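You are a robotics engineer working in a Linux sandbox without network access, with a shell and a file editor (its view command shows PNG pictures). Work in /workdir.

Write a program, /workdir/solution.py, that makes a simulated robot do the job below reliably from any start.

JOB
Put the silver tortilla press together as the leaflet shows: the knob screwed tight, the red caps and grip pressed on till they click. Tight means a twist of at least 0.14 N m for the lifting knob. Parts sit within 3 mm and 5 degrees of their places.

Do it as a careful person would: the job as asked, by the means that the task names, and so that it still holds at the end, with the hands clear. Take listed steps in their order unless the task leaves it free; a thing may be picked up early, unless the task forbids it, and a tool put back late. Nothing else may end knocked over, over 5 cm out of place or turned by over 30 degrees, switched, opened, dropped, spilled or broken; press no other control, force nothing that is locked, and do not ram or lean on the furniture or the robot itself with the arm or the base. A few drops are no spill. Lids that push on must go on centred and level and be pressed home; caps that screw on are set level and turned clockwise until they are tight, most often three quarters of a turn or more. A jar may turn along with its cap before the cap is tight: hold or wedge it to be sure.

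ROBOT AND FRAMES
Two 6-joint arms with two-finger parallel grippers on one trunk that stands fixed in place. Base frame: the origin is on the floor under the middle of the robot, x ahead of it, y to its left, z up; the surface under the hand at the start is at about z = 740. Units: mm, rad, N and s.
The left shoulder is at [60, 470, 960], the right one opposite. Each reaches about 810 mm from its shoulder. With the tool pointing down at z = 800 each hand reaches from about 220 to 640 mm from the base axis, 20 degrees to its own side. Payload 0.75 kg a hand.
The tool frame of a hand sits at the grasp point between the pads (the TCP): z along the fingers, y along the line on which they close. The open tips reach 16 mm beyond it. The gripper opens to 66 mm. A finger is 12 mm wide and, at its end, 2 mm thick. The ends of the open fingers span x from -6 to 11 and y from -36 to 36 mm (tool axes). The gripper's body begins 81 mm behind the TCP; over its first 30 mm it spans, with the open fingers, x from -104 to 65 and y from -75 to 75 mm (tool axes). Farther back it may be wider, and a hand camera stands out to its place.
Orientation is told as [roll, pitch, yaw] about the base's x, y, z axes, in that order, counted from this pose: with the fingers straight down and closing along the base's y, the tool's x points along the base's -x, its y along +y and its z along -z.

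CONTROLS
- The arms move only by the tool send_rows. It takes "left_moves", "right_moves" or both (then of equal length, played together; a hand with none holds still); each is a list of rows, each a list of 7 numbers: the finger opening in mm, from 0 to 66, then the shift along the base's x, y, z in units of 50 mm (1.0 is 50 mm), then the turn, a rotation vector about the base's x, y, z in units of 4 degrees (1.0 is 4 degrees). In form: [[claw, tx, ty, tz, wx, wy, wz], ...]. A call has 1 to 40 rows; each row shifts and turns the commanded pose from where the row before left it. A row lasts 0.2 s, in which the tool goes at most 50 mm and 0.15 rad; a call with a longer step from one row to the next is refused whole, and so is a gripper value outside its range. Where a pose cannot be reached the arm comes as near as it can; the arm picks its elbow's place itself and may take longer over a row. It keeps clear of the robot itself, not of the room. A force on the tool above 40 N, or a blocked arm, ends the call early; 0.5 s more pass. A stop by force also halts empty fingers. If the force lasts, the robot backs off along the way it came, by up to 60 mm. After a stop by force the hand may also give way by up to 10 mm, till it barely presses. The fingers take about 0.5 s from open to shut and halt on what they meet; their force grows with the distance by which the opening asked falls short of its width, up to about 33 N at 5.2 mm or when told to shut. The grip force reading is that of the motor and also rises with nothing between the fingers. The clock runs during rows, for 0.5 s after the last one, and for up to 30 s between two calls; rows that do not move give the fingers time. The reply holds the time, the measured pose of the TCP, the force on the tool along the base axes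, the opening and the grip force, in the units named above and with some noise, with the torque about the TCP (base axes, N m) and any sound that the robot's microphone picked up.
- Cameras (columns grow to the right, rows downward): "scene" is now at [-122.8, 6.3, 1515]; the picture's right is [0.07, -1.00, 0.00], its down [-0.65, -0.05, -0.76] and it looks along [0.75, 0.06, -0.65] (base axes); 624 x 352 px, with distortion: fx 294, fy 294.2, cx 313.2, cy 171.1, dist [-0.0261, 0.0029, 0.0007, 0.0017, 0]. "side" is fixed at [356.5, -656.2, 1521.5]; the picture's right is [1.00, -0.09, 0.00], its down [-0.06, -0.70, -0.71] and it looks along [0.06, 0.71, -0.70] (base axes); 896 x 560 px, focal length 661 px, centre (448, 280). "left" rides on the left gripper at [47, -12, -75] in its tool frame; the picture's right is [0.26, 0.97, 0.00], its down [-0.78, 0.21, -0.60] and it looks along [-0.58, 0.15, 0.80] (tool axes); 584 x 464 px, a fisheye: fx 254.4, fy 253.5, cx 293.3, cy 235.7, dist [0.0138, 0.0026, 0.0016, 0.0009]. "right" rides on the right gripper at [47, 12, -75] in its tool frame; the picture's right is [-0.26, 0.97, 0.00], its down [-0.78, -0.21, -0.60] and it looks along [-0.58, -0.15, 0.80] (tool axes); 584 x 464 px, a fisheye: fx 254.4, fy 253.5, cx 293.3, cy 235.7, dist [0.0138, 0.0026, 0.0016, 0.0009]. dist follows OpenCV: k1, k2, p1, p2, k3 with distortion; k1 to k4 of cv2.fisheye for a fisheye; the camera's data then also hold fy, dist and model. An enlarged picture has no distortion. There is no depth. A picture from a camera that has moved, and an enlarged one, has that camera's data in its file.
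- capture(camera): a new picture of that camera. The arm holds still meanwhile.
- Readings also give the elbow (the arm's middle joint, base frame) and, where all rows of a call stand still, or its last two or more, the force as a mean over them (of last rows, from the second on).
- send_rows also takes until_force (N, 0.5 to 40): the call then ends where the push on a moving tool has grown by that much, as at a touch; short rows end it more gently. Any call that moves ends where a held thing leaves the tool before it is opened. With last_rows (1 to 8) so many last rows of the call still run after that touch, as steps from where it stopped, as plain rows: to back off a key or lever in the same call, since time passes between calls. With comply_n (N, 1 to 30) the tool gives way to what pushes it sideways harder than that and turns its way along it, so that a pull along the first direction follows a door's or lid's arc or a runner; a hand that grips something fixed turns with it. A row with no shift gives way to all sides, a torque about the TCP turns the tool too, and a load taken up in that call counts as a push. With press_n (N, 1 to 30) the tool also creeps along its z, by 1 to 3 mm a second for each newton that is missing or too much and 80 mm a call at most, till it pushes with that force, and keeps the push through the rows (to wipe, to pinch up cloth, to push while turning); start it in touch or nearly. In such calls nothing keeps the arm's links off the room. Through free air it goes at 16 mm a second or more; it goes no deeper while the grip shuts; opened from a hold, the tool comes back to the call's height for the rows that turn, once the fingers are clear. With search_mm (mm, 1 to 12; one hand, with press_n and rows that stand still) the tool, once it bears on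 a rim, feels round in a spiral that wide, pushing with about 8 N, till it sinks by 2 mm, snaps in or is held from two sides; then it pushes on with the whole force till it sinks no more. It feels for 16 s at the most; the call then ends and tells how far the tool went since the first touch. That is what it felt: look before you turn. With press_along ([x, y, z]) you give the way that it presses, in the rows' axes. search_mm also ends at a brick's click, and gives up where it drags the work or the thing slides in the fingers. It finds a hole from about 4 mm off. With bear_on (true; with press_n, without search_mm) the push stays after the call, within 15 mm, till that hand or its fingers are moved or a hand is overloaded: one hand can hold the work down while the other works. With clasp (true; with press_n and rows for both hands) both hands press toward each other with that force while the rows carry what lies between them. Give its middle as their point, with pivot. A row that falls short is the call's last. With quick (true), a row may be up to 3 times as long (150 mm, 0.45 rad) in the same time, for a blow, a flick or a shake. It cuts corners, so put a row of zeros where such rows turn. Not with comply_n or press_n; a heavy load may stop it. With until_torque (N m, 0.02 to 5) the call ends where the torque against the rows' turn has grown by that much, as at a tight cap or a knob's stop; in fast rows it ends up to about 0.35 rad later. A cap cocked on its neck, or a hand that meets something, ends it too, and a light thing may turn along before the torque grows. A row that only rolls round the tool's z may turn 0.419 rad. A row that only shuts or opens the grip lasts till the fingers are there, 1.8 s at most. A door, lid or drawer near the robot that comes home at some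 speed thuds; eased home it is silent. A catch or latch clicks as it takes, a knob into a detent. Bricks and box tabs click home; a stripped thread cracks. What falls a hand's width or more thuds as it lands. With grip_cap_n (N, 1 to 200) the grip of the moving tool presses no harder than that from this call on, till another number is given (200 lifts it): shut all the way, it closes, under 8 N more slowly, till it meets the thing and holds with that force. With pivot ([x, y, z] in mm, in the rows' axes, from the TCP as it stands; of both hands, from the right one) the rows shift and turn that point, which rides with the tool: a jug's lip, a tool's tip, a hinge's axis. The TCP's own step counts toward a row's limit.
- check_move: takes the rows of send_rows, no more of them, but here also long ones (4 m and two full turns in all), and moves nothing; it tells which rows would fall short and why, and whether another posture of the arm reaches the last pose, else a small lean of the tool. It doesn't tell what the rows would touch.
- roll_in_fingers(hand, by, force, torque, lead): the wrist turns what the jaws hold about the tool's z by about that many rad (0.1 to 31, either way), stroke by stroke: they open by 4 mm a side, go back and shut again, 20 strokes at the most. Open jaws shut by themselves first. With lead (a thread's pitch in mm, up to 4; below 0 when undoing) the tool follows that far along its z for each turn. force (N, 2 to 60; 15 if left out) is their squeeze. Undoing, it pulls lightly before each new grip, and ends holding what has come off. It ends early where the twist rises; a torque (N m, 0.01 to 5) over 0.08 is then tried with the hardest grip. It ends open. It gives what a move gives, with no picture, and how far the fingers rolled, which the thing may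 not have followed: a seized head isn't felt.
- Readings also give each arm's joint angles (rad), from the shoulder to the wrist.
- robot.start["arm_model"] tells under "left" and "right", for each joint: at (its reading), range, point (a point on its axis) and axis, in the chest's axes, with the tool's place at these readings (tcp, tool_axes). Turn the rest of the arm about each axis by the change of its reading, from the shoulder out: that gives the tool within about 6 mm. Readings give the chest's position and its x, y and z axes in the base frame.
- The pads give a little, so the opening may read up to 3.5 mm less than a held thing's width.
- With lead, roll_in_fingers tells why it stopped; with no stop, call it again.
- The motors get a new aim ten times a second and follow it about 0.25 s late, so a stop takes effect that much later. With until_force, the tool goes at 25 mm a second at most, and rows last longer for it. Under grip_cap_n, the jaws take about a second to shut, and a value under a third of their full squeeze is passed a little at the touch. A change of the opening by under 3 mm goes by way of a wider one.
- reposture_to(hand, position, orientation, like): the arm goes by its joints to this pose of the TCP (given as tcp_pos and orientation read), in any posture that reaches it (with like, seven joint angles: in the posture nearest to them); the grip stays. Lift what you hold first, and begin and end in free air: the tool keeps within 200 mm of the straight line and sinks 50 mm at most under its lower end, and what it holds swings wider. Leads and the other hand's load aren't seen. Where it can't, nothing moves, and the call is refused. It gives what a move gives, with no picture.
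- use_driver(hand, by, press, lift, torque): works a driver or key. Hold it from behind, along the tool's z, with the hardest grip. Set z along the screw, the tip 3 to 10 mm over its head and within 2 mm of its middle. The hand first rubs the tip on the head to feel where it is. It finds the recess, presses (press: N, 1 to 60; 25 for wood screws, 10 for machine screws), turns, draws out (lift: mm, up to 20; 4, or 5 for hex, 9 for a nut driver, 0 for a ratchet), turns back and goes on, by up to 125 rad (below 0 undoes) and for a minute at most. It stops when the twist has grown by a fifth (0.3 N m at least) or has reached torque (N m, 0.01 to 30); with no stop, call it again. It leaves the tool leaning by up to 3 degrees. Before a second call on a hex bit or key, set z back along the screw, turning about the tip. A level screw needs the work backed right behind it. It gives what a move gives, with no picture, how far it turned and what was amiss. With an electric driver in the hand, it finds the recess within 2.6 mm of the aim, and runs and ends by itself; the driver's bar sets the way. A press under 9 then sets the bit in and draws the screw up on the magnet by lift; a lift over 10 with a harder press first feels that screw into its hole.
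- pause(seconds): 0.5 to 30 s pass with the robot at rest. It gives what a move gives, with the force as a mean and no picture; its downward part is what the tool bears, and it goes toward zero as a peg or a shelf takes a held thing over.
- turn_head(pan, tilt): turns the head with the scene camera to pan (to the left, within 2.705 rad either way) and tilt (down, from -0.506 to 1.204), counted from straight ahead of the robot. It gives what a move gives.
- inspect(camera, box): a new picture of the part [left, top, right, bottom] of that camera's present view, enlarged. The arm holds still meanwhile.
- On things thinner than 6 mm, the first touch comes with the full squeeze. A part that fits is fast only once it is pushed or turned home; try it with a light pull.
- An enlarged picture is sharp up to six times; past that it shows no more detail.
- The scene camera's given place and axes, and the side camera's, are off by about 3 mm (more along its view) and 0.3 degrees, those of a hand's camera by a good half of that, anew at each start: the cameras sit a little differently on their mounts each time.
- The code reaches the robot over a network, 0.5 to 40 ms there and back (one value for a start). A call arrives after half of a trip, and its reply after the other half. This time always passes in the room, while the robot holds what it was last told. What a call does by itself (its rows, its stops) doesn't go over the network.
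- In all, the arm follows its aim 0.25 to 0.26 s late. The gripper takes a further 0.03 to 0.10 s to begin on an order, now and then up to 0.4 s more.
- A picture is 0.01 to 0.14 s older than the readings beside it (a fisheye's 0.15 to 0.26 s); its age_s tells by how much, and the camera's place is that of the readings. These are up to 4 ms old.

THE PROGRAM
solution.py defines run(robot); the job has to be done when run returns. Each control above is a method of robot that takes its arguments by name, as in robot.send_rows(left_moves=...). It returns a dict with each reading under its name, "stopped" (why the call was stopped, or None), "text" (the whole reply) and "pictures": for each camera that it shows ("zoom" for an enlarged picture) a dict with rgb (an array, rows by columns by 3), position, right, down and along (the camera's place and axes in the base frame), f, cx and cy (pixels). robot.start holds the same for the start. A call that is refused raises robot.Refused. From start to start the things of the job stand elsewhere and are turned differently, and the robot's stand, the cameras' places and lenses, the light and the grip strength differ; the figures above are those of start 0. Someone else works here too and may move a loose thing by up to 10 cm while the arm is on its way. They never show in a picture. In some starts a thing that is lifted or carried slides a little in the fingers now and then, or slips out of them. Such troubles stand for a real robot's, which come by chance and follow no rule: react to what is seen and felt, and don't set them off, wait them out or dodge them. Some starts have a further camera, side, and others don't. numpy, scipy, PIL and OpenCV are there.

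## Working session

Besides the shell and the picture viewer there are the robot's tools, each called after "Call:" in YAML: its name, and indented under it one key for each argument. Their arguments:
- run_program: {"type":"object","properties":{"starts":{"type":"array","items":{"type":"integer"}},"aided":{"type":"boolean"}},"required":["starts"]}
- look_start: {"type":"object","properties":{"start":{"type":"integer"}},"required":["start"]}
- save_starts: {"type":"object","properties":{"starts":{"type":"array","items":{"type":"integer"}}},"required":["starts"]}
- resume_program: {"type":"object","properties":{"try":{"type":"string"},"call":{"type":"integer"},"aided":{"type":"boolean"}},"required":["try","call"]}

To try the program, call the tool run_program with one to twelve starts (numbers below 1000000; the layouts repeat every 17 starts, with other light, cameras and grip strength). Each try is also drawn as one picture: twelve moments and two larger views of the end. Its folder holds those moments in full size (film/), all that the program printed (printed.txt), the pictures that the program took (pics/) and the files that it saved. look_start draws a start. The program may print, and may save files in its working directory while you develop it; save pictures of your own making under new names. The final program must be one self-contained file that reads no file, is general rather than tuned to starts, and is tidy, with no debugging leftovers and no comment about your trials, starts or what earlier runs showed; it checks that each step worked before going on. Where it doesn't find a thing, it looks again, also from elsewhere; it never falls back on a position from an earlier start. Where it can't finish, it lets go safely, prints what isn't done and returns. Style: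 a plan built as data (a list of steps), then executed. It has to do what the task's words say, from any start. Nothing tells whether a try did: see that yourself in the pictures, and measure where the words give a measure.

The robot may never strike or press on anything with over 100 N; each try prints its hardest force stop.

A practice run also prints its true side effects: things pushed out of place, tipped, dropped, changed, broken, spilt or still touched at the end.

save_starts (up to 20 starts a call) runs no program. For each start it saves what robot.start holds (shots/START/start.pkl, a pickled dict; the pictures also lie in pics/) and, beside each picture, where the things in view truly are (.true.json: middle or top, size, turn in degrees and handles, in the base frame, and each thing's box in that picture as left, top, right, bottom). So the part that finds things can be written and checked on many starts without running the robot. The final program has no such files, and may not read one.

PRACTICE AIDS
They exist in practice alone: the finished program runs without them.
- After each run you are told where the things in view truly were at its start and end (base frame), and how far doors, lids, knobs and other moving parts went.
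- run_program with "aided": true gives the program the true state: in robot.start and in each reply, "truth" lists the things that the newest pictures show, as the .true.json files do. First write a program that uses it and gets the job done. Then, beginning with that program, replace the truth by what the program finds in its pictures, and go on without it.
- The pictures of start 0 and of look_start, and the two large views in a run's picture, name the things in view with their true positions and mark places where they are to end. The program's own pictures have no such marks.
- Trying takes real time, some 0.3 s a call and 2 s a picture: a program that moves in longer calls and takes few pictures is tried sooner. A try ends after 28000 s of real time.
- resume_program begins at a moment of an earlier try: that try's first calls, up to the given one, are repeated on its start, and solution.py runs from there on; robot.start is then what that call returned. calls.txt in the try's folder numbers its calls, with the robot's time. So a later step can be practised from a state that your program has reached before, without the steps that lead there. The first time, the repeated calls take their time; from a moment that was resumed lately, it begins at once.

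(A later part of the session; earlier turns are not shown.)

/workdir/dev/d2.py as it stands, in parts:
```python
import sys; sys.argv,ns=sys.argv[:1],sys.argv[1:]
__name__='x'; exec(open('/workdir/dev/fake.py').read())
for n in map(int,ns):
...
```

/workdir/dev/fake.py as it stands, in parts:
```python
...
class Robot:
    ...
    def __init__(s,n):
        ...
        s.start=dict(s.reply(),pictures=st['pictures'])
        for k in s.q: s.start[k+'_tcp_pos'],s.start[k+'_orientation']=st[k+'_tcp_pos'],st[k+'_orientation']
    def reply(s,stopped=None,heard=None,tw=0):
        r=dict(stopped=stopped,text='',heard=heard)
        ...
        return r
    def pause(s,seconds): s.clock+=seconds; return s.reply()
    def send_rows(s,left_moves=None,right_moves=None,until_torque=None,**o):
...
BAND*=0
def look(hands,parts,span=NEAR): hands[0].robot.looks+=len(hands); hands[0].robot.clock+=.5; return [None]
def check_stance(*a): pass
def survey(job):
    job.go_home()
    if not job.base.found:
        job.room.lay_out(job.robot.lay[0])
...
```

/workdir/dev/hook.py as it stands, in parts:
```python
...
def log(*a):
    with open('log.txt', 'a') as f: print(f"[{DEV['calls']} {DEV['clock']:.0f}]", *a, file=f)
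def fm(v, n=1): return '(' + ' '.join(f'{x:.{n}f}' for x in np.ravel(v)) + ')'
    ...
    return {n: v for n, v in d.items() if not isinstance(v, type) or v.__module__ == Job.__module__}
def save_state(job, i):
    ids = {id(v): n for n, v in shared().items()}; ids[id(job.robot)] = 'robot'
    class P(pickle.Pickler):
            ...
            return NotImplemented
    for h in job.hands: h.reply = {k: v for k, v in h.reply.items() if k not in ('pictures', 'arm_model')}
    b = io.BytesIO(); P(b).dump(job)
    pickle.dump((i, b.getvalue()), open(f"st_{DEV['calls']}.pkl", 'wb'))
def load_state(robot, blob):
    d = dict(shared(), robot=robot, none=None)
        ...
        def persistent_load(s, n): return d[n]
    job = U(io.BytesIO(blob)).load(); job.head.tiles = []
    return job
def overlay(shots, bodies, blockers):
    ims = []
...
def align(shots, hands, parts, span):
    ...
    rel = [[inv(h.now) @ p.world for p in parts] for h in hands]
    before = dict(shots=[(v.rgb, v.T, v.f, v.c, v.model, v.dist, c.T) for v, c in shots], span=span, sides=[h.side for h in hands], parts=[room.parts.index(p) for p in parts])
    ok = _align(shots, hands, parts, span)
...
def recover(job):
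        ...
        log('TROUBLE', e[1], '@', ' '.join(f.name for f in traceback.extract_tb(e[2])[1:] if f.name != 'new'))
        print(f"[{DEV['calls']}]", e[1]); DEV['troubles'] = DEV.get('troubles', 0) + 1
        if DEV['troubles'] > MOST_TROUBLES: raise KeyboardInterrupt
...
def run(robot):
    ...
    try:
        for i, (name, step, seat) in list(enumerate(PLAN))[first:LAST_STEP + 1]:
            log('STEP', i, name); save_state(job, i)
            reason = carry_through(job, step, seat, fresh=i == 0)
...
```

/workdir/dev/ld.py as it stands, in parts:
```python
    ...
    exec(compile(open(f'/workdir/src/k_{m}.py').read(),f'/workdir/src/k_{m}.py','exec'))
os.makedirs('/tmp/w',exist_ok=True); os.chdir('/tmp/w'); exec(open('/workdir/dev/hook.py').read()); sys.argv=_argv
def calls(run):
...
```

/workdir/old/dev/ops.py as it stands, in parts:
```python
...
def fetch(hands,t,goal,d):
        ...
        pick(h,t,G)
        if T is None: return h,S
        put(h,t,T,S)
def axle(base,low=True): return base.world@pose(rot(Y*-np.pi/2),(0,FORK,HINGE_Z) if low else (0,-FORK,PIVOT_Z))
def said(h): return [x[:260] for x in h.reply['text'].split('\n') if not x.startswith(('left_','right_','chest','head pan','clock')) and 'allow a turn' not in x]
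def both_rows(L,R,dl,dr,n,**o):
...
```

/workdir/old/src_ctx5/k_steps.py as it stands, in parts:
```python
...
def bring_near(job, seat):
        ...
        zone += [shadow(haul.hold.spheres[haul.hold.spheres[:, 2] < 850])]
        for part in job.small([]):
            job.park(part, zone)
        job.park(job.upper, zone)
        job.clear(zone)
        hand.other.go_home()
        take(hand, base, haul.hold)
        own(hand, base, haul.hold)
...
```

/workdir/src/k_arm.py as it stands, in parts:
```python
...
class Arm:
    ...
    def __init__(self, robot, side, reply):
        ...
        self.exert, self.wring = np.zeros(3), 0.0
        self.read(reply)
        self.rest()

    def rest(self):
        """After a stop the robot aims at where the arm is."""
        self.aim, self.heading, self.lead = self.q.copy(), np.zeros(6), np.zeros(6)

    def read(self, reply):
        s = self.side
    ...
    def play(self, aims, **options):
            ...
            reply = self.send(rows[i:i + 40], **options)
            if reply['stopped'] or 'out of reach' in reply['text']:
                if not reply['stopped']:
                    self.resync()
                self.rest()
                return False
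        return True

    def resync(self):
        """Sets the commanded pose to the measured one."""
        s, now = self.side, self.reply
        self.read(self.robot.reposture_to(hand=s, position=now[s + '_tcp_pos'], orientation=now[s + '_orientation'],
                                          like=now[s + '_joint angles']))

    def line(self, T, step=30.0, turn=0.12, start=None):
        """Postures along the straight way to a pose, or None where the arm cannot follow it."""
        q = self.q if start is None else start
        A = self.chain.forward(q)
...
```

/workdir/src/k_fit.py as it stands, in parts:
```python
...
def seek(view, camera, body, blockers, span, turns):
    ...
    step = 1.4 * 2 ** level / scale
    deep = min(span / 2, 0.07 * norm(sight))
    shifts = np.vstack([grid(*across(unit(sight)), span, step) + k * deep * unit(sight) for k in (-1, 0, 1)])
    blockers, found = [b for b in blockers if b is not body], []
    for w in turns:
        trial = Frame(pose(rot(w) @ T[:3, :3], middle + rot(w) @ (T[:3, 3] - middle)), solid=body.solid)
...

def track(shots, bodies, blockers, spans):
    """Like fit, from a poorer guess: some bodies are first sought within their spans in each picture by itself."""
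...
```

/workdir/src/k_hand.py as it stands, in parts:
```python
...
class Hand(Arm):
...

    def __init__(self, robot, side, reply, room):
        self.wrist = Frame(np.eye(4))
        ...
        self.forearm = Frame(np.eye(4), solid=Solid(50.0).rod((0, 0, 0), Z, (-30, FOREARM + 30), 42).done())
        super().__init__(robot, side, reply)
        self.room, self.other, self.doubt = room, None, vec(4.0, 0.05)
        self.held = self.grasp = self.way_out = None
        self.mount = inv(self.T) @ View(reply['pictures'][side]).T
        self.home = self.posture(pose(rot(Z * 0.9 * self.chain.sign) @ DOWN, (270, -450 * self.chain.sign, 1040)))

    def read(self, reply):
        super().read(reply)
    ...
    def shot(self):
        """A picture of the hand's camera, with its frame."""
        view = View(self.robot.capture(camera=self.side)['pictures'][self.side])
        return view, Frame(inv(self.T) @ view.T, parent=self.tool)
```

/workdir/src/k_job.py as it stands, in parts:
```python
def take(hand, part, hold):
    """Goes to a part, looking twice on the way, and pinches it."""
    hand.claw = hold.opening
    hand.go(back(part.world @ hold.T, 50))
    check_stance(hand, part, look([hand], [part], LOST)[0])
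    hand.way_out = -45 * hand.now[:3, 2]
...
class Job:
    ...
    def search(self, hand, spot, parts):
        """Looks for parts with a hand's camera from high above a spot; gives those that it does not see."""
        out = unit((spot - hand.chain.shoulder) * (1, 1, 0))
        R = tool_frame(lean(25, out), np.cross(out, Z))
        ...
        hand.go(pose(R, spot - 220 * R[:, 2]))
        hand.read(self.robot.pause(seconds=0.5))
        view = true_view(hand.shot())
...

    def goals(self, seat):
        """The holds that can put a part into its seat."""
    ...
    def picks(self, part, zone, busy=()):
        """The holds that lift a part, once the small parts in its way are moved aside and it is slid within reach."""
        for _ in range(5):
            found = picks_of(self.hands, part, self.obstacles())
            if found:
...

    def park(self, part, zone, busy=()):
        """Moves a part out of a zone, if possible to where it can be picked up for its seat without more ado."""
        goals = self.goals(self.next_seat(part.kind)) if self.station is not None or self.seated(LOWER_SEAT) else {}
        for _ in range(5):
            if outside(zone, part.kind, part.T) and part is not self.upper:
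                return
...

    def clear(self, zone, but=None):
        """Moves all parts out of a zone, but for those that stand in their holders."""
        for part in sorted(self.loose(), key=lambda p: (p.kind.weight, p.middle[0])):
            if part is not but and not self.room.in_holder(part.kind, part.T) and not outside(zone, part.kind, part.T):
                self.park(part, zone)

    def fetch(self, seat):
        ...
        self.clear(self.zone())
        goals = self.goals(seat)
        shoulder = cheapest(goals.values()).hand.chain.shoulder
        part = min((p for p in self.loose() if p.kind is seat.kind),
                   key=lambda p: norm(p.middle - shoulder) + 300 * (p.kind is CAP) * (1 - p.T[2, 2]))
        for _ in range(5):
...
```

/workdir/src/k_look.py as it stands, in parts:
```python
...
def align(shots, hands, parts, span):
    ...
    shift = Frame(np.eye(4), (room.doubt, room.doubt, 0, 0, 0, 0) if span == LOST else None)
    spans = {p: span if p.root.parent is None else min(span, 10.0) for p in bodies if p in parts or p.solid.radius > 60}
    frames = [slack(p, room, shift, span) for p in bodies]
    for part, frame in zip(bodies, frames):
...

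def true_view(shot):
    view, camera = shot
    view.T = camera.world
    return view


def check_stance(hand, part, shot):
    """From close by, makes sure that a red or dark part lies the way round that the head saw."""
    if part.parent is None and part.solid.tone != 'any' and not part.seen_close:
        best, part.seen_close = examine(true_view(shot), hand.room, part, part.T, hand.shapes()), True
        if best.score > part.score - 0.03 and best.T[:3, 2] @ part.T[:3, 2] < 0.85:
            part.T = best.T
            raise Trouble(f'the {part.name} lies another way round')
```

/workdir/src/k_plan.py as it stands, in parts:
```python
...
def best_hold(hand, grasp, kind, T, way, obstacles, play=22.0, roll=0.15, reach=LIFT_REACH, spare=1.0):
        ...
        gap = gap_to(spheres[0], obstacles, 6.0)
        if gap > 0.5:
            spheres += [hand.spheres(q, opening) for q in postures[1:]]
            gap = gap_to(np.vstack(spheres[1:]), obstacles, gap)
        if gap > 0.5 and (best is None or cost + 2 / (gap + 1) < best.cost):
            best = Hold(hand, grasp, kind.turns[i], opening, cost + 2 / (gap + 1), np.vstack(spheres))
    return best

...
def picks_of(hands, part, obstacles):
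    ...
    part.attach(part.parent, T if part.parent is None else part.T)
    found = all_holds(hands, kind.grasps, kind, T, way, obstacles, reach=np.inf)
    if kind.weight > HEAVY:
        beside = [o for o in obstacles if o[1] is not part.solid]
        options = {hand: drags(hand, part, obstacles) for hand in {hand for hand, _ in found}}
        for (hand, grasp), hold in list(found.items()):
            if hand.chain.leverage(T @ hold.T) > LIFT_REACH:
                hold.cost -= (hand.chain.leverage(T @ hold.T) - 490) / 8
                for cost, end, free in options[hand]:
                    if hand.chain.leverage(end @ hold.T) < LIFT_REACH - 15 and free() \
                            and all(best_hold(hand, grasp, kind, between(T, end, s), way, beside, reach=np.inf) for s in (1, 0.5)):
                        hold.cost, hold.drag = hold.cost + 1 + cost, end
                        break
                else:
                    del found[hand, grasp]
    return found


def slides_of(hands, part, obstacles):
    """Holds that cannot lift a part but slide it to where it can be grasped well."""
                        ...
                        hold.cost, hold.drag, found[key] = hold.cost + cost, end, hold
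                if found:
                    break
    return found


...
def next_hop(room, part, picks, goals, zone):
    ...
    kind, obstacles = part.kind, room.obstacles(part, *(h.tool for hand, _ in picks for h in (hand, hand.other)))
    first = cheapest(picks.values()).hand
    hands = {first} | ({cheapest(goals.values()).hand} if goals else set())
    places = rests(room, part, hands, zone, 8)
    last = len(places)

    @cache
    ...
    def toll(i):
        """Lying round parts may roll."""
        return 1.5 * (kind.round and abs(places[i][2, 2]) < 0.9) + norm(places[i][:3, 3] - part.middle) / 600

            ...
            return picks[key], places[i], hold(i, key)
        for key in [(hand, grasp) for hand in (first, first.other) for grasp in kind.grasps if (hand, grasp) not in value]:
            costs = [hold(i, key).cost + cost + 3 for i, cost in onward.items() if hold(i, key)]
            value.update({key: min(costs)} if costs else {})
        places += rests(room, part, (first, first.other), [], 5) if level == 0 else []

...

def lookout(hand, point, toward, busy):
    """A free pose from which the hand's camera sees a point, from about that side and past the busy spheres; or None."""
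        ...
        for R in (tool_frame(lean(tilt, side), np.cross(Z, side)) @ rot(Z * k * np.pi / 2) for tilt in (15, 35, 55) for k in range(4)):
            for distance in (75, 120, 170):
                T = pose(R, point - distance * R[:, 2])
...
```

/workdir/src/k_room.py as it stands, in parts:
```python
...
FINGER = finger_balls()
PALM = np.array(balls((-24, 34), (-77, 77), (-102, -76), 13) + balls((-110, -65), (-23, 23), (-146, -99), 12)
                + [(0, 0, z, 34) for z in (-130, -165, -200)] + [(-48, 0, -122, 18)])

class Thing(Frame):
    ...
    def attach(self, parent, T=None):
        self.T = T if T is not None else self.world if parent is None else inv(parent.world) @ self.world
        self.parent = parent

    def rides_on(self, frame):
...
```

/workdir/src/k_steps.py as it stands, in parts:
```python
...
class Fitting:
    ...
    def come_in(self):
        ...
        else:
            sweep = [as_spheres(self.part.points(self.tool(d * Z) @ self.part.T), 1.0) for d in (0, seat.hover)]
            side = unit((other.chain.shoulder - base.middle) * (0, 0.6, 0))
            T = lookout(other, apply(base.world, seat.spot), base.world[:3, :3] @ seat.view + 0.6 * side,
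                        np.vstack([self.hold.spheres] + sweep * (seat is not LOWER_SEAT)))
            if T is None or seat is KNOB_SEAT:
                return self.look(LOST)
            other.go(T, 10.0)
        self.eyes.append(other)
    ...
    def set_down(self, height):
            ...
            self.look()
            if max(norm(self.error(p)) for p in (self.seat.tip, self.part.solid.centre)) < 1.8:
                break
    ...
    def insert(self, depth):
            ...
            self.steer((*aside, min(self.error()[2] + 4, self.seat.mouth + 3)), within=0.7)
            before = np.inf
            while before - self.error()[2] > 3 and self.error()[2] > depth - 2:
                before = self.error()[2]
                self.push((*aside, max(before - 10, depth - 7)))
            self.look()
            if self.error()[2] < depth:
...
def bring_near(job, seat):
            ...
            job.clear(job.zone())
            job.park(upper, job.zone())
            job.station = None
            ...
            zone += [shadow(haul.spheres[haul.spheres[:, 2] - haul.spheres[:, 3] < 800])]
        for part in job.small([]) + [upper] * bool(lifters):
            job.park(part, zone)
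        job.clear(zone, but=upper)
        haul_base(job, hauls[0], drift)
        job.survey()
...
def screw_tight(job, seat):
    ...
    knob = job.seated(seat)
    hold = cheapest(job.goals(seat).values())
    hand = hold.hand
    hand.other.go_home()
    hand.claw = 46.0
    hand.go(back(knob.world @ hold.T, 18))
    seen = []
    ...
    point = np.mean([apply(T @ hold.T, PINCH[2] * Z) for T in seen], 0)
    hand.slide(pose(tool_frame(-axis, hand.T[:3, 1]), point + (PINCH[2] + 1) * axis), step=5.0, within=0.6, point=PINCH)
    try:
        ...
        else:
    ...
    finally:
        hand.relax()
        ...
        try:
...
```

View /workdir/pics/a.png

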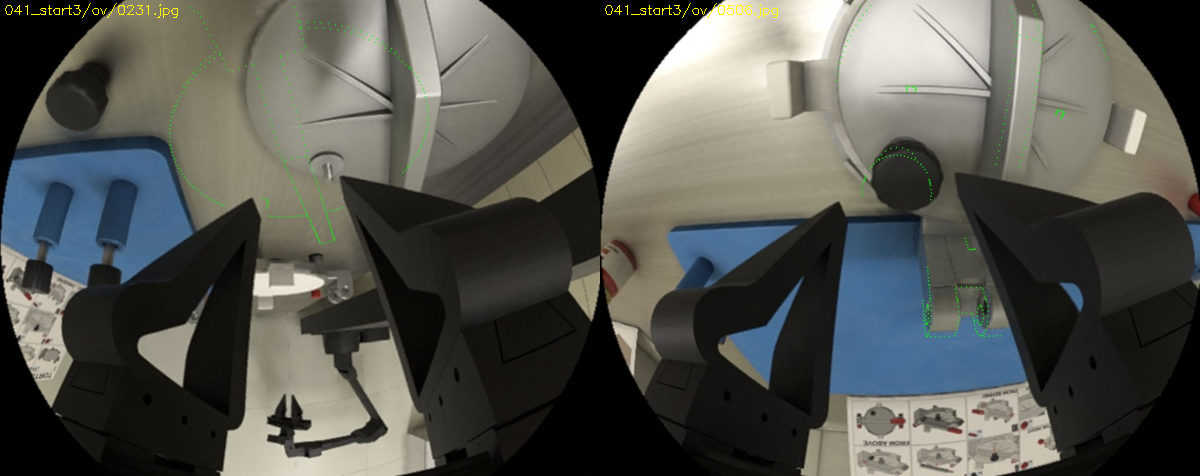

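```bash
cd /workdir; python3 - <<'P'
import sys; sys.path.insert(0,'dev'); from subs import *
sub('room','''        self.T = T if T is not None else self.world if parent is None else inv(parent.world) @ self.world
        self.parent = parent
''','''        if T is None:
            T = self.world if parent is None else inv(parent.world) @ self.world
        self.T, self.parent = pose(rot(rotvec(T[:3, :3])), T[:3, 3]), parent
''')
sub('room','''PALM = np.array(balls((-24, 34), (-77, 77), (-102, -76), 13) + balls((-110, -65), (-23, 23), (-146, -99), 12)
                + [(0, 0, z, 34) for z in (-130, -165, -200)] + [(-48, 0, -122, 18)])''','''PALM = np.array(balls((-24, 34), (-77, 77), (-102, -76), 13) + balls((-112, -63), (-24, 24), (-142, -93), 12)
                + [(0, 0, z, 34) for z in (-130, -165, -200)] + [(-48, 0, -122, 18)]) + (0, 0, 0, 6)''')
sub('plan','''        if gap > 0.5 and (best is None or cost + 2 / (gap + 1) < best.cost):
            best = Hold(hand, grasp, kind.turns[i], opening, cost + 2 / (gap + 1), np.vstack(spheres))
''','''        if gap > 0.5:
            spheres = np.vstack(spheres)
            cost += 2 / (gap + 1) + (14 - gap_to(spheres[spheres[:, 3] > 14], obstacles, 14.0)) / 7
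            if best is None or cost < best.cost:
                best = Hold(hand, grasp, kind.turns[i], opening, cost, spheres)
''')
cut('arm','        self.read(reply)\n        self.rest()','    def read(','''        self.read(reply)
        self.resync()

    def rest(self, q=None):
        """Takes note that the robot aims at the posture, or else at where the arm is, as it does after a stop."""
        self.aim, self.lead, self.heading = (self.q if q is None else q) + self.trim, -self.trim, np.zeros(6)

''')
sub('arm','''            if reply['stopped'] or 'out of reach' in reply['text']:
                if not reply['stopped']:
                    self.resync()
                self.rest()
                return False
''','''            if reply['stopped'] or 'out of reach' in reply['text']:
                self.rest() if reply['stopped'] else self.resync()
                return False
''')
cut('arm','    def resync(','    def line(','''    def resync(self):
        """Sets the commanded pose to the measured one."""
        s, now, q = self.side, self.reply, self.chain.near(self.T, self.q)
        with suppress(self.robot.Refused):
            self.read(self.robot.reposture_to(hand=s, position=now[s + '_tcp_pos'], orientation=now[s + '_orientation'],
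                                              like=now[s + '_joint angles']))
        self.rest(q)

''')
sub('hand','''        super().__init__(robot, side, reply)
''','''        super().__init__(robot, side, reply)
''')
sub('hand',"self.mount = inv(self.T) @ View(reply['pictures'][side]).T","view, camera = self.shot()\n        self.mount = camera.T")
sub('hand','def __init__(self, robot, side, reply, room):','def __init__(self, robot, side, reply, room):')
sub('hand',"view, camera = self.shot()\n        self.mount = camera.T","self.mount = self.shot()[1].T")
sub('hand','''        view = View(self.robot.capture(camera=self.side)['pictures'][self.side])
''','''        self.read(self.robot.capture(camera=self.side))
        view = View(self.reply['pictures'][self.side])
''')
# tracking
sub('fit','''    deep = min(span / 2, 0.07 * norm(sight))
    shifts = np.vstack([grid(*across(unit(sight)), span, step) + k * deep * unit(sight) for k in (-1, 0, 1)])
''','''    deep = min(span / 2, 0.07 * norm(sight))
    depths = range(-2, 3) if span > 2.5 * deep else range(-1, 2)
    shifts = np.vstack([grid(*across(unit(sight)), span, step) + k * deep * unit(sight) for k in depths])
''')
cut('fit','def track(',None,'''def track(shots, bodies, blockers, sought, span):
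    """Like fit, from a poorer guess: some bodies are first sought within span mm in each picture by itself."""
    matches = []
    for view, camera in shots:
        for body in sought:
            turns = [a * Z for a in ((0, -0.06, 0.06) if body.solid.radius > 60 else (0,))]
            carried = camera.parent in body.loose()
            m = seek(view, camera, body, list(bodies) + list(blockers), 10.0 if carried else span, turns)
            if m is not None and m.body.score > 0.36 and m.count > 15:
                m.body, m.camera = body, camera
                matches.append(m)
    for reach in (span, span / 2, span / 4, 3.0, 1.5):
        adjust(matches, loose_frames(shots, bodies), reach)
    return fit(shots, bodies, blockers, 2.0)
''')
sub('look',"    spans = {p: span if p.root.parent is None else min(span, 10.0) for p in bodies if p in parts or p.solid.radius > 60}\n","")
sub('look',"track(shots, bodies, blockers, spans)","track(shots, bodies, blockers, [p for p in bodies if p in parts or p.solid.radius > 60], span)")
sub('plan','def lookout(hand, point, toward, busy):','def lookout(hand, point, toward, busy, nearest=85):')
sub('plan','for distance in (75, 120, 170):','for distance in nearest + vec(0, 45, 90):')
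sub('steps',"np.vstack([self.hold.spheres] + sweep * (seat is not LOWER_SEAT)))","*((self.hold.spheres, 170) if seat is LOWER_SEAT else (np.vstack([self.hold.spheres] + sweep),)))")
cut('steps','            sweep = [as_spheres','            other.go(T, 10.0)','''            sweep = [as_spheres(self.part.points(self.tool(d * Z) @ self.part.T), 1.0) for d in (0, seat.hover)]
            busy, nearest = (self.hold.spheres, 170) if seat is LOWER_SEAT else (np.vstack([self.hold.spheres] + sweep), 85)
            side = base.world[:3, :3] @ seat.view + 0.6 * unit((other.chain.shoulder - base.middle) * Y)
            T = None if seat is KNOB_SEAT else lookout(other, apply(base.world, seat.spot), side, busy, nearest)
            if T is None:
                return self.look(LOST)
''')
sub('steps',"T = lookout(hand, job.base.middle, Z, hand.other.body())\n    if T is not None:\n        hand.go(back(T, 30), 10.0)","T = lookout(hand, job.base.middle, Z, hand.other.body(), 130)\n    if T is not None:\n        hand.go(T, 10.0)")
sub('steps','''            if max(norm(self.error(p)) for p in (self.seat.tip, self.part.solid.centre)) < 1.8:''','''            if max(norm(self.error(p) * (1, 1, 0.5)) for p in (self.seat.tip, self.part.solid.centre)) < 1.7:''')
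sub('steps','''            before = np.inf
            while before - self.error()[2] > 3 and self.error()[2] > depth - 2:
                before = self.error()[2]
                self.push((*aside, max(before - 10, depth - 7)))
''','''            goal = self.error()[2]
            while self.error()[2] - goal < 5.5 and goal > depth - 7:
                goal = max(self.error()[2] - 10, depth - 7)
                self.push((*aside, goal))
''')
cut('steps','''    hand.slide(pose(tool_frame(-axis''','''        else:
            raise Trouble('the knob does not get tight')''','''    R = tool_frame(-axis, hand.T[:3, 1])
    try:
        for stroke in range(16):
            depth = 2 + min(0.8 * stroke, max(knob.T[2, 3] - STUD[2], 0))
            hand.slide(pose(R, point + (PINCH[2] - depth) * axis), step=5.0, within=0.8, point=PINCH)
            hand.relax()
            hand.pinch(hold.grasp, grip_cap_n=SOFT_GRIP)
            hand.exert = -3 * axis
            if not hand.roll(2.5, 0.14, until_torque=0.12) and twist_home(hand):
                break
            hand.exert = 0 * axis
            hand.grip(44)
            hand.roll(-2.6, 0.3)
''')
# goals as hints, rests for each hand
sub('job','''            if found:
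                return found
        raise Trouble(f'no hand can put the {seat.kind.name} in its place')
''','''            if found:
                break
        return found
''')
sub('job','''        goals = self.goals(seat)
        shoulder''','''        goals = self.goals(seat)
        if not goals:
            raise Trouble(f'no hand can put the {seat.kind.name} in its place')
        shoulder''')
sub('steps','''    hold = cheapest(job.goals(seat).values())
    hand = hold.hand
''','''    hold = cheapest(job.goals(seat).values())
    if hold is None:
        raise Trouble('no hand reaches the knob')
    hand = hold.hand
''')
sub('plan','''    first = cheapest(picks.values()).hand
    hands = {first} | ({cheapest(goals.values()).hand} if goals else set())
    places = rests(room, part, hands, zone, 8)
    last = len(places)
''','''    first = cheapest(picks.values()).hand
    both = (first, first.other)
    places = [T for hands in (both[:1], both[1:], both) for T in rests(room, part, hands, zone, 4 * len(hands))]
    last = len(places)
''')
sub('plan','for hand in (first, first.other) for grasp','for hand in both for grasp')
sub('plan','places += rests(room, part, (first, first.other), [], 5) if level == 0 else []','places += rests(room, part, both, [], 5) if zone and level == 0 else []')
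cut('job','        out = unit((spot','        hand.read(self.robot.pause','''        T = lookout(hand, spot, Z, hand.other.spheres(hand.other.home), 200)
        if T is None:
            return parts
        hand.other.go_home()
        hand.go(T, 20.0)
''')
sub('job','''    hand.claw = hold.opening
    hand.go(back(part.world @ hold.T, 50))
''','''    hand.claw, before = hold.opening, back(part.world @ hold.T, 50)
    higher = shifted(before, 30 * Z * (1 + before[2, 2] + 0.3))
    hand.go(higher if part.parent is None and hand.posture(higher, 0.5) is not None else before)
''')
sub('job','30 * Z * (1 + before[2, 2] + 0.3)','40 * Z * (1.2 + before[2, 2])')
h='/workdir/dev/hook.py'
sub(h,"""print(f"[{DEV['calls']} {DEV['clock']:.0f}]", *a, file=f)""","""print(f"[{DEV['calls']} {DEV['clock']:.0f}/{time.time() - DEV['t0']:.0f}]", *a, file=f)""")
sub(h,"def save_state(job, i):","def dumps(job):")
sub(h,"""    for h in job.hands: h.reply = {k: v for k, v in h.reply.items() if k not in ('pictures', 'arm_model')}
    b = io.BytesIO(); P(b).dump(job)
    pickle.dump((i, b.getvalue()), open(f"st_{DEV['calls']}.pkl", 'wb'))
""","""    for h in DEV['job'].hands: h.reply = {k: v for k, v in h.reply.items() if k not in ('pictures', 'arm_model')}
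    b = io.BytesIO(); P(b).dump(job)
    return b.getvalue()
def save_state(job, i):
    pickle.dump((i, dumps(job)), open(f"st_{DEV['calls']}.pkl", 'wb'))
""")
sub(h,"ids[id(job.robot)] = 'robot'","ids[id(DEV['job'].robot)] = 'robot'")
sub(h,"job = U(io.BytesIO(blob)).load(); job.head.tiles = []\n    return job","job = U(io.BytesIO(blob)).load()\n    (job if isinstance(job, Job) else job[0]).head.tiles = []\n    return job")
cut(h,"    before = dict(shots=","    moved = ","""    blob = dumps((DEV['job'], [({k: x for k, x in v.__dict__.items() if k != 'levels'}, c) for v, c in shots], hands, parts, span))
    ok = _align(shots, hands, parts, span)
    if not ok or len(hands) > 1 and span > NEAR or min(p.score / p.kind.score for p in parts) < 0.8:
        open(f"lk_{DEV['calls']}_{span:.0f}.pk", 'wb').write(blob)
""")
sub(h,"    try:\n        for i, (name","    DEV['job'] = job\n    try:\n        for i, (name")
sub(h,"print(f\"[{DEV['calls']}]\", e[1]);","print(f\"[{DEV['calls']}]\", str(e[1])[:80]);")
f='/workdir/dev/fake.py'
sub(f,"    def pause(","    def reposture_to(s,**k): return s.reply()\n    def capture(s,camera): return dict(s.reply(),pictures=s.start['pictures'])\n    def pause(")
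sub(f,"        for k in s.q: s.start[k+'_tcp_pos'],s.start[k+'_orientation']=st[k+'_tcp_pos'],st[k+'_orientation']\n","")
P
python3 - <<'P'
import sys; sys.path.insert(0,'/workdir/dev'); from c import calls
C=calls('041_start3'); print([ (n,C[n][0],len(C[n][2])) for n in (463,464)])
P
(timeout 560 python3 dev/fake.py 0 2 7 > /tmp/a.txt 2>&1 & timeout 560 python3 dev/fake.py 3 12 16 > /tmp/b.txt 2>&1; wait); cat /tmp/a.txt /tmp/b.txt | grep -v "^The tort" | sed 's/ c[0-9]\.[0-9]//g'
```

```text
[(463, 'pause', 24), (464, 'capture', 3)]
== 0: cpu 33 sim 720 looks 161  | R cap(358,-180,-12) s0 ->(355,-214,30) | R cap(460,-157,6) s0 ->(295,-214,45) | R upper(570,-108,-90) s30 drag(466,-143,-90) ->(305,-332,30) | L base(560,135,-74) s0 | L lower(671,467,65) s15 =>c0.6 w | R upper(305,-332,30) s30 =>c3.7 rho511 w | R pin(451,-245,-10) s-60 ->(274,206,-90 t83) | L pin(274,206,-90 t83) s-48 =>c0.7 w | R cap(295,-214,45) s-40 =>c1.4 w | R knob(685,-296,0) s-40 ->(395,-334,15) | R knob(395,-334,15) s0 =>c0.4 | L lever(498,470,180) s0 =>c0.3 w | R pin(511,-245,5) s75 ->(361,-294,-30 t83) | R pin(361,-294,-30 t83) s115 ->(274,86,90 t83) | L pin(274,86,90 t83) s-48 =>c0.8 w | R cap(355,-214,30) s40 =>c0.9 w | L grip(431,387,3) s-60 ->(433,373,60 t90) | L grip(433,373,60 t90) s90 =>c0.9 w
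== 2: cpu 22 sim 199 looks 51  | L grip(629,300,-15) s48 ->(355,244,90 t90) | L knob(349,118,-0) s0 ->(295,203,-45) | R cap(485,-22,-17) s-40 ->(360,-205,120 t90) | R upper(623,-41,-94) s58 c13.9 drag(584,-71,-94) | R upper(584,-71,-94) s40 drag(454,-76,-69) ->(286,-319,150) | L base(575,163,-90) s0 | L lower(631,468,100) s0 =>c0.4 w | R upper(286,-319,150) s15 =>c6.7 rho540 w
 !!! the pin cannot be grasped the way that its place needs @ slip_in:244 bring:142 fetch:212
== 7: cpu 41 sim 661 looks 143  | L knob(381,-27,-0) s-20 ->(355,384,0) | L upper(570,47,-90) s40 drag(450,98,-90) ->(295,484,180) | L base(491,270,-83) s-40 | L base(423,183,-47) s50 | L lower(641,560,170) s0 =>c0.4 w | L upper(295,484,180) s15 =>c0.4 rho476 w | L pin(450,-88,-10) s-48 =>c0.7 w | R cap(433,-172,-12) s-40 ->(398,-224,120 t90) | R cap(398,-224,120 t90) s-48 =>c2.6 w | L knob(355,384,0) s0 =>c0.3 | L lever(501,625,180) s0 =>c0.3 w | L pin(510,-88,10) s-48 =>c0.8 w | L cap(698,183,17) s40 ->(354,-56,0) | R cap(354,-56,0) s40 =>c1.1 w | L grip(727,293,-16) s75 =>c2.6 w
== 3: cpu 39 sim 655 looks 141  | R cap(416,-180,13) s-40 ->(294,145,-75) | R upper(633,-147,-89) s40 drag(439,-67,-64) ->(377,-325,60) | L base(620,96,91) s0 c13.8 | L lower(694,337,-89) s-30 =>c0.7 w | R upper(377,-325,60) s-30 =>c0.4 rho482 w | R pin(514,-285,9) s-48 =>c0.9 w | L cap(294,145,-75) s48 =>c0.9 w | R knob(490,-229,-8) s0 =>c0.3 | L lever(555,431,-179) s0 ->(253,18,-60) | R lever(253,18,-60) s0 =>c1.2 w | R pin(574,-285,8) s-48 =>c0.7 w | R cap(651,-336,-106 t90) s-75 ->(226,44,-0 t90) | L cap(226,44,0 t90) s-48 =>c1.1 w | L grip(438,271,-6) s75 =>c1.6 w
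== 12: cpu 28 sim 222 looks 56  | R knob(411,-167,-3) s0 ->(348,-231,45) | R upper(563,-105,-90) s30 drag(459,-141,-90) ->(299,-329,30) | L base(433,102,-104) s-40 | R base(399,33,-57) s50 c16.5 | L lower(610,444,99) s0 =>c0.4 w | R upper(299,-329,30) s30 =>c1.6 rho495 w | R pin(444,-241,-13) s-48 ->(367,224,-120 t83) | L pin(367,224,-120 t83) s-48 =>c0.7 w
 !!! no hand can pick up the cap @ press_on:252 bring:142 fetch:205 picks:162
== 16: cpu 43 sim 768 looks 171  | L grip(544,285,-7) s-48 ->(402,229,90 t90) | L knob(402,68,0) s0 ->(342,228,-45) | R cap(402,-140,10) s0 ->(405,-212,30) | R upper(619,-45,-90) s58 c12.1 drag(595,-63,-90) | R upper(595,-63,-90) s50 drag(465,-69,-65) ->(286,-292,180) | L base(623,170,-90) s58 | L base(559,136,-70) s0 | L lower(718,520,68) s15 =>c0.6 w | R upper(286,-292,180) s30 =>c0.9 rho488 w | R pin(500,-181,9) s-60 ->(346,-218,-60 t83) | R pin(346,-218,-60 t83) s115 ->(283,88,90 t83) | L pin(283,88,90 t83) s-48 =>c0.7 w | R cap(405,-212,30) s-40 =>c1.5 w | L knob(342,228,-45) s0 =>c0.3 | L lever(546,529,180) s0 =>c0.4 w | R pin(560,-182,10) s-60 ->(303,207,-90 t83) | L pin(303,207,-90 t83) s75 ->(268,148,30 t83) | L pin(268,148,30 t83) s-48 =>c0.7 w | R cap(525,-238,-12) s0 ->(426,-272,30) | R cap(426,-272,30) s48 =>c0.9 w | L grip(402,229,90 t90) s90 =>c1.0 w
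```

```bash
cd /workdir; python3 - <<'P'
import sys; sys.path.insert(0,'dev'); from subs import *
sub('hand','''        self.read(self.robot.capture(camera=self.side))
        view = View(self.reply['pictures'][self.side])
''','''        view = View(self.robot.capture(camera=self.side)['pictures'][self.side])
''')
sub('plan','return 1.5 * (kind.round','return 4 * (kind.round')
P
cat > /tmp/t.py <<'P'
import sys; __name__='x'; exec(open('/workdir/dev/fake.py').read())
job=failed(2); print(where(job.base.T), where(job.room.board.T))
g=job.goals(HINGE_PIN); print([(h.side[0],k.slant,round(v.cost,1)) for (h,k),v in g.items()])
for p in job.loose():
    if p.kind is PIN: print(where(p.T),[(h.side[0],k.slant,round(v.cost,1)) for (h,k),v in picks_of(job.hands,p,job.obstacles()).items()])
    else: print(p.name,where(p.T))
job=failed(12); print(where(job.base.T), where(job.room.board.T)); print([(p.name,where(p.T),p.T[2,3].round()) for p in job.loose() if p.kind is CAP])
P
python3 /tmp/t.py; python3 dev/d2.py 2; python3 -c "
import json,glob
for f in glob.glob('shots/12/pics/*side*.true.json')[:1] or glob.glob('shots/12/pics/*scene*.true.json')[:1]:
    d=json.load(open(f))
    for t in d if isinstance(d,list) else d['things']:
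        if 'cap' in t['name']: print(t)
"
```

```text
(365,1,-90) (575,163,0)
[('l', -40, np.float64(1.0)), ('l', -48, np.float64(0.7))]
lever (500,526,180)
(512,-190,10) [('r', 0, np.float64(0.3)), ('r', 20, np.float64(0.3)), ('r', -20, np.float64(0.4)), ('r', 40, np.float64(0.6)), ('r', -40, np.float64(0.4)), ('r', 48, np.float64(0.9)), ('r', -48, np.float64(0.4)), ('r', 60, np.float64(1.3)), ('r', -60, np.float64(0.4)), ('r', 75, np.float64(3.4))]
(451,-191,12) [('r', 0, np.float64(0.3)), ('r', 20, np.float64(0.3)), ('r', -20, np.float64(0.3)), ('r', 40, np.float64(0.6)), ('r', -40, np.float64(0.4)), ('r', 48, np.float64(0.9)), ('r', -48, np.float64(0.4)), ('r', 60, np.float64(1.3)), ('r', -60, np.float64(0.5)), ('r', 75, np.float64(3.1))]
grip (355,244,90 t90)
knob (295,203,-45)
cap (360,-205,120 t90)
cap (452,-267,-10 t180)
(365,-37,-90) (567,110,0)
[('cap', '(701,-299,15)', np.float64(740.0)), ('cap', '(752,-263,168 t90)', np.float64(751.0))]
== 2 (575,163,-90) lifters ['right'] now inf
{'name': 'pin cap', 'centre': [704.0, -299.0, 749.0], 'size': [22.0, 22.0, 18.0], 'yaw': 52.0, 'tilt': 0, 'foot_top_z': [740.0, 758.0], 'box': [654, 305, 670, 322]}
{'name': 'pin cap', 'centre': [750.0, -262.0, 749.0], 'size': [22.0, 22.0, 18.0], 'yaw': -86.0, 'tilt': 0, 'foot_top_z': [740.0, 758.0], 'box': [646, 274, 662, 290]}Traceback (most recent call last):
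  File "/workdir/dev/d2.py", line 8, in <module>
    for cost,T in stations(hands, base, job.fixtures(), lifters or hands)[:3]:
                  ~~~~~~~~^^^^^^^^^^^^^^^^^^^^^^^^^^^^^^^^^^^^^^^^^^^^^^^
TypeError: stations() missing 1 required positional argument: 'lifters'
```

```bash
cd /workdir; python3 - <<'P'
import sys; sys.path.insert(0,'dev'); from subs import *
cut('look','def look(',None,'''def true_view(shot):
    view, camera = shot
    view.T = camera.world
    return view


def check_stance(hand, part, shot):
    """From close by, makes sure that a red or dark part lies the way round that the head saw."""
    best = examine(true_view(shot), hand.room, part, part.T, hand.shapes())
    part.seen_close = max(best.score, part.score) > 0.75 * part.kind.score
    if part.seen_close and best.score > part.score - 0.03 and best.T[:3, 2] @ part.T[:3, 2] < 0.85:
        part.T = best.T
        raise Trouble(f'the {part.name} lies another way round')


def look(hands, parts, span=NEAR):
    """Takes pictures with the hands' cameras and learns from them where the fingers and the parts truly are."""
    reply = hands[0].robot.pause(seconds=0.5)
    for hand in hands:
        hand.read(reply)
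        if hand.held is not None and not hand.feels():
            raise Trouble(f'the {hand.held.name} is no longer in the fingers')
    shots = [hand.shot() for hand in hands]
    seen = any(align(shots, hands, parts, s) for s in (NEAR, FAR, LOST) if s >= span)
    if parts[0].parent is None and parts[0].solid.tone != 'any' and not parts[0].seen_close:
        check_stance(hands[0], parts[0], shots[0])
    if not seen:
        raise Trouble(f'the {min(parts, key=lambda p: p.score / p.kind.score).name} is not where it should be')
    for hand in hands:
        hand.doubt = vec(2.0, 0.015)
        if hand.held is not None:
            slip = hand.held.T @ hand.grasp.T
            if norm(apply(slip, PINCH) - PINCH) > 7 or norm(rotvec(slip[:3, :3])) > 0.35:
                raise Trouble(f'the {hand.held.name} has slid too far in the fingers')
''')
sub('job',"check_stance(hand, part, look([hand], [part], LOST)[0])","look([hand], [part], LOST)")
sub('job',"""            if hold is None:
                break
            low =""","""            if hold is None:
                if not self.glance(part):
                    break
                continue
            low =""")
sub('job',"    def goals(self, seat):","""    def glance(self, part):
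        \"\"\"Has the nearer hand look at a part from above; tells whether it could.\"\"\"
        hand = min(self.hands, key=lambda h: norm(h.chain.shoulder - part.middle))
        hand.other.go_home()
        T = lookout(hand, part.middle, Z, hand.other.body(), 50 + 0.7 * part.solid.radius)
        if T is not None:
            hand.go(T, 10.0)
            look([hand], [part], LOST)
        return T is not None

    def goals(self, seat):""")
sub('job',"""            if hold is None:
                if not self.glance(part):
                    break
                continue
""","""            if hold is None:
                if attempt > 1 or not self.glance(part):
                    break
                continue
""")
sub('job',"""        for _ in range(5):
            found = picks_of""","""        for attempt in range(5):
            found = picks_of""")
cut('steps',"    job.go_home()\n    hand = min(job.hands","    for seat in (UPPER_SEAT, LEVER_SEAT)","    job.glance(job.base)\n")
sub('plan',"found = all_holds(hands, kind.grasps, kind, T, way, obstacles, reach=np.inf)\n    if kind.weight > HEAVY:",
"found = all_holds(hands, kind.grasps, kind, T, way, obstacles, reach=np.inf)\n    if kind.weight < HEAVY:\n        return found or all_holds(hands, kind.grasps, kind, T, way, obstacles, play=11.0, spare=0.4)\n    if kind.weight > HEAVY:")
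cut('plan',"    if kind.weight > HEAVY:\n        beside","def slides_of",'''    beside = [o for o in obstacles if o[1] is not part.solid]
    options = {hand: drags(hand, part, obstacles) for hand in {hand for hand, _ in found}}
    for (hand, grasp), hold in list(found.items()):
        if hand.chain.leverage(T @ hold.T) > LIFT_REACH:
            hold.cost -= (hand.chain.leverage(T @ hold.T) - 490) / 8
            for cost, end, free in options[hand]:
                if hand.chain.leverage(end @ hold.T) < LIFT_REACH - 15 and free() \\
                        and all(best_hold(hand, grasp, kind, between(T, end, s), way, beside, reach=np.inf) for s in (1, 0.5)):
                    hold.cost, hold.drag = hold.cost + 1 + cost, end
                    break
            else:
                del found[hand, grasp]
    return found


''')
cut('job',"    def park(","    def clear(",'''    def park(self, part, zone, busy=(), ready=False):
        """Moves a part out of a zone, if possible to where it can be picked up for its seat without more ado.

        ready: it has to lie so, even if it is out of the zone already."""
        goals = self.goals(self.next_seat(part.kind))
        for _ in range(5):
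            clear = self.room.in_holder(part.kind, part.T) or outside(zone, part.kind, part.T)
            if clear and not (ready and goals):
                return
            picks = self.picks(part, zone, busy)
            if clear and any(key in goals and picks[key].drag is None for key in picks):
                return
            if not self.hop(part, picks, goals, zone):
                if clear:
                    return
                if not self.hop(part, picks, {}, zone):
                    break
        raise Trouble(f'there is no place to set the {part.name} aside')

''')
sub('job',"if part is not but and not self.room.in_holder(part.kind, part.T) and not outside(zone, part.kind, part.T):\n                self.park(part, zone)","if part is not but:\n                self.park(part, zone)")
sub('job',"        goals = self.goals(self.next_seat(part.kind))\n        for _ in range(5):\n","        goals = None\n        for _ in range(5):\n")
sub('job',"""            if clear and not (ready and goals):
                return
            picks = self.picks(part, zone, busy)
""","""            if clear and not ready:
                return
            goals = goals or self.goals(self.next_seat(part.kind))
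            picks = self.picks(part, zone, busy)
""")
sub('job',"if clear and any(key in goals and picks[key].drag is None for key in picks):","if clear and (not goals or any(key in goals and picks[key].drag is None for key in picks)):")
sub('steps',"job.park(upper, job.zone())","job.park(upper, job.zone(), ready=True)")
sub('steps',"""        for part in job.small([]) + [upper] * bool(lifters):
            job.park(part, zone)
        job.clear(zone, but=upper)
""","""        for part in job.small([]):
            job.park(part, zone)
        for part in [upper] * bool(lifters) + [p for p in job.loose() if p.kind is PIN]:
            job.park(part, zone, ready=True)
        job.clear(zone, but=upper)
""")
sub('steps','for attempt in range(5):','for attempt in range(7):')
sub('/workdir/dev/d2.py','job.fixtures(), lifters or hands)[:3]','job.fixtures(), [], lifters or hands)')
P
cat > /tmp/t.py <<'P'
import sys; __name__='x'; exec(open('/workdir/dev/fake.py').read())
job=Job(Robot(12)); job.survey()
c1,c2=[p for p in job.loose() if p.kind is CAP]
for p,T in ((c1,c1.T),(c2,pose(None,(750,-262,740)))):
    p.T=T
    print(where(p.T),[(h.side[0],k.slant,k.cost,round(v.cost,1),v.opening) for (h,k),v in picks_of(job.hands,p,job.obstacles()).items()])
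job=Job(Robot(8)); job.survey(); job.base.T=job.room.standing(shifted(turn(90),(395,96,0))); up=job.upper; print(where(up.T))
bare=job.obstacles(*job.small([]))
for h in job.hands:
  for g in UPPER.hauls:
    T=up.T@g.T; q=h.posture(T,0.5)
    if q is not None and h.posture(back(T,50),0.5) is not None:
        s=h.spheres(q,g.width+22)
        print(h.side[0],g.slant,apply(g.T,PINCH).round(),'roll %.2f'%T[2,1],'str %.0f'%h.chain.stretch(T),[(t.name[:5],round(x)) for t in job.room.fixed+job.room.parts if (x:=gap_to(s,[(inv(t.world),t.solid)]))<1])
P
python3 /tmp/t.py | sed 's/np.float64//g' | cut -c1-200
```

```text
(701,-299,15) [('r', 40, 0, (1.3), 32.8), ('r', -40, 0, (1.1), 32.8), ('r', 48, 0, (1.7), 32.8), ('r', 45, 6, (7.1), 32.8), ('r', -45, 6, (7.2), 32.8), ('r', 55, 6, (7.6), 32.8)]
(750,-262,0) [('r', 45, 6, (9.1), 32.8), ('r', 55, 6, (10.6), 32.8)]
(623,44,177)
```

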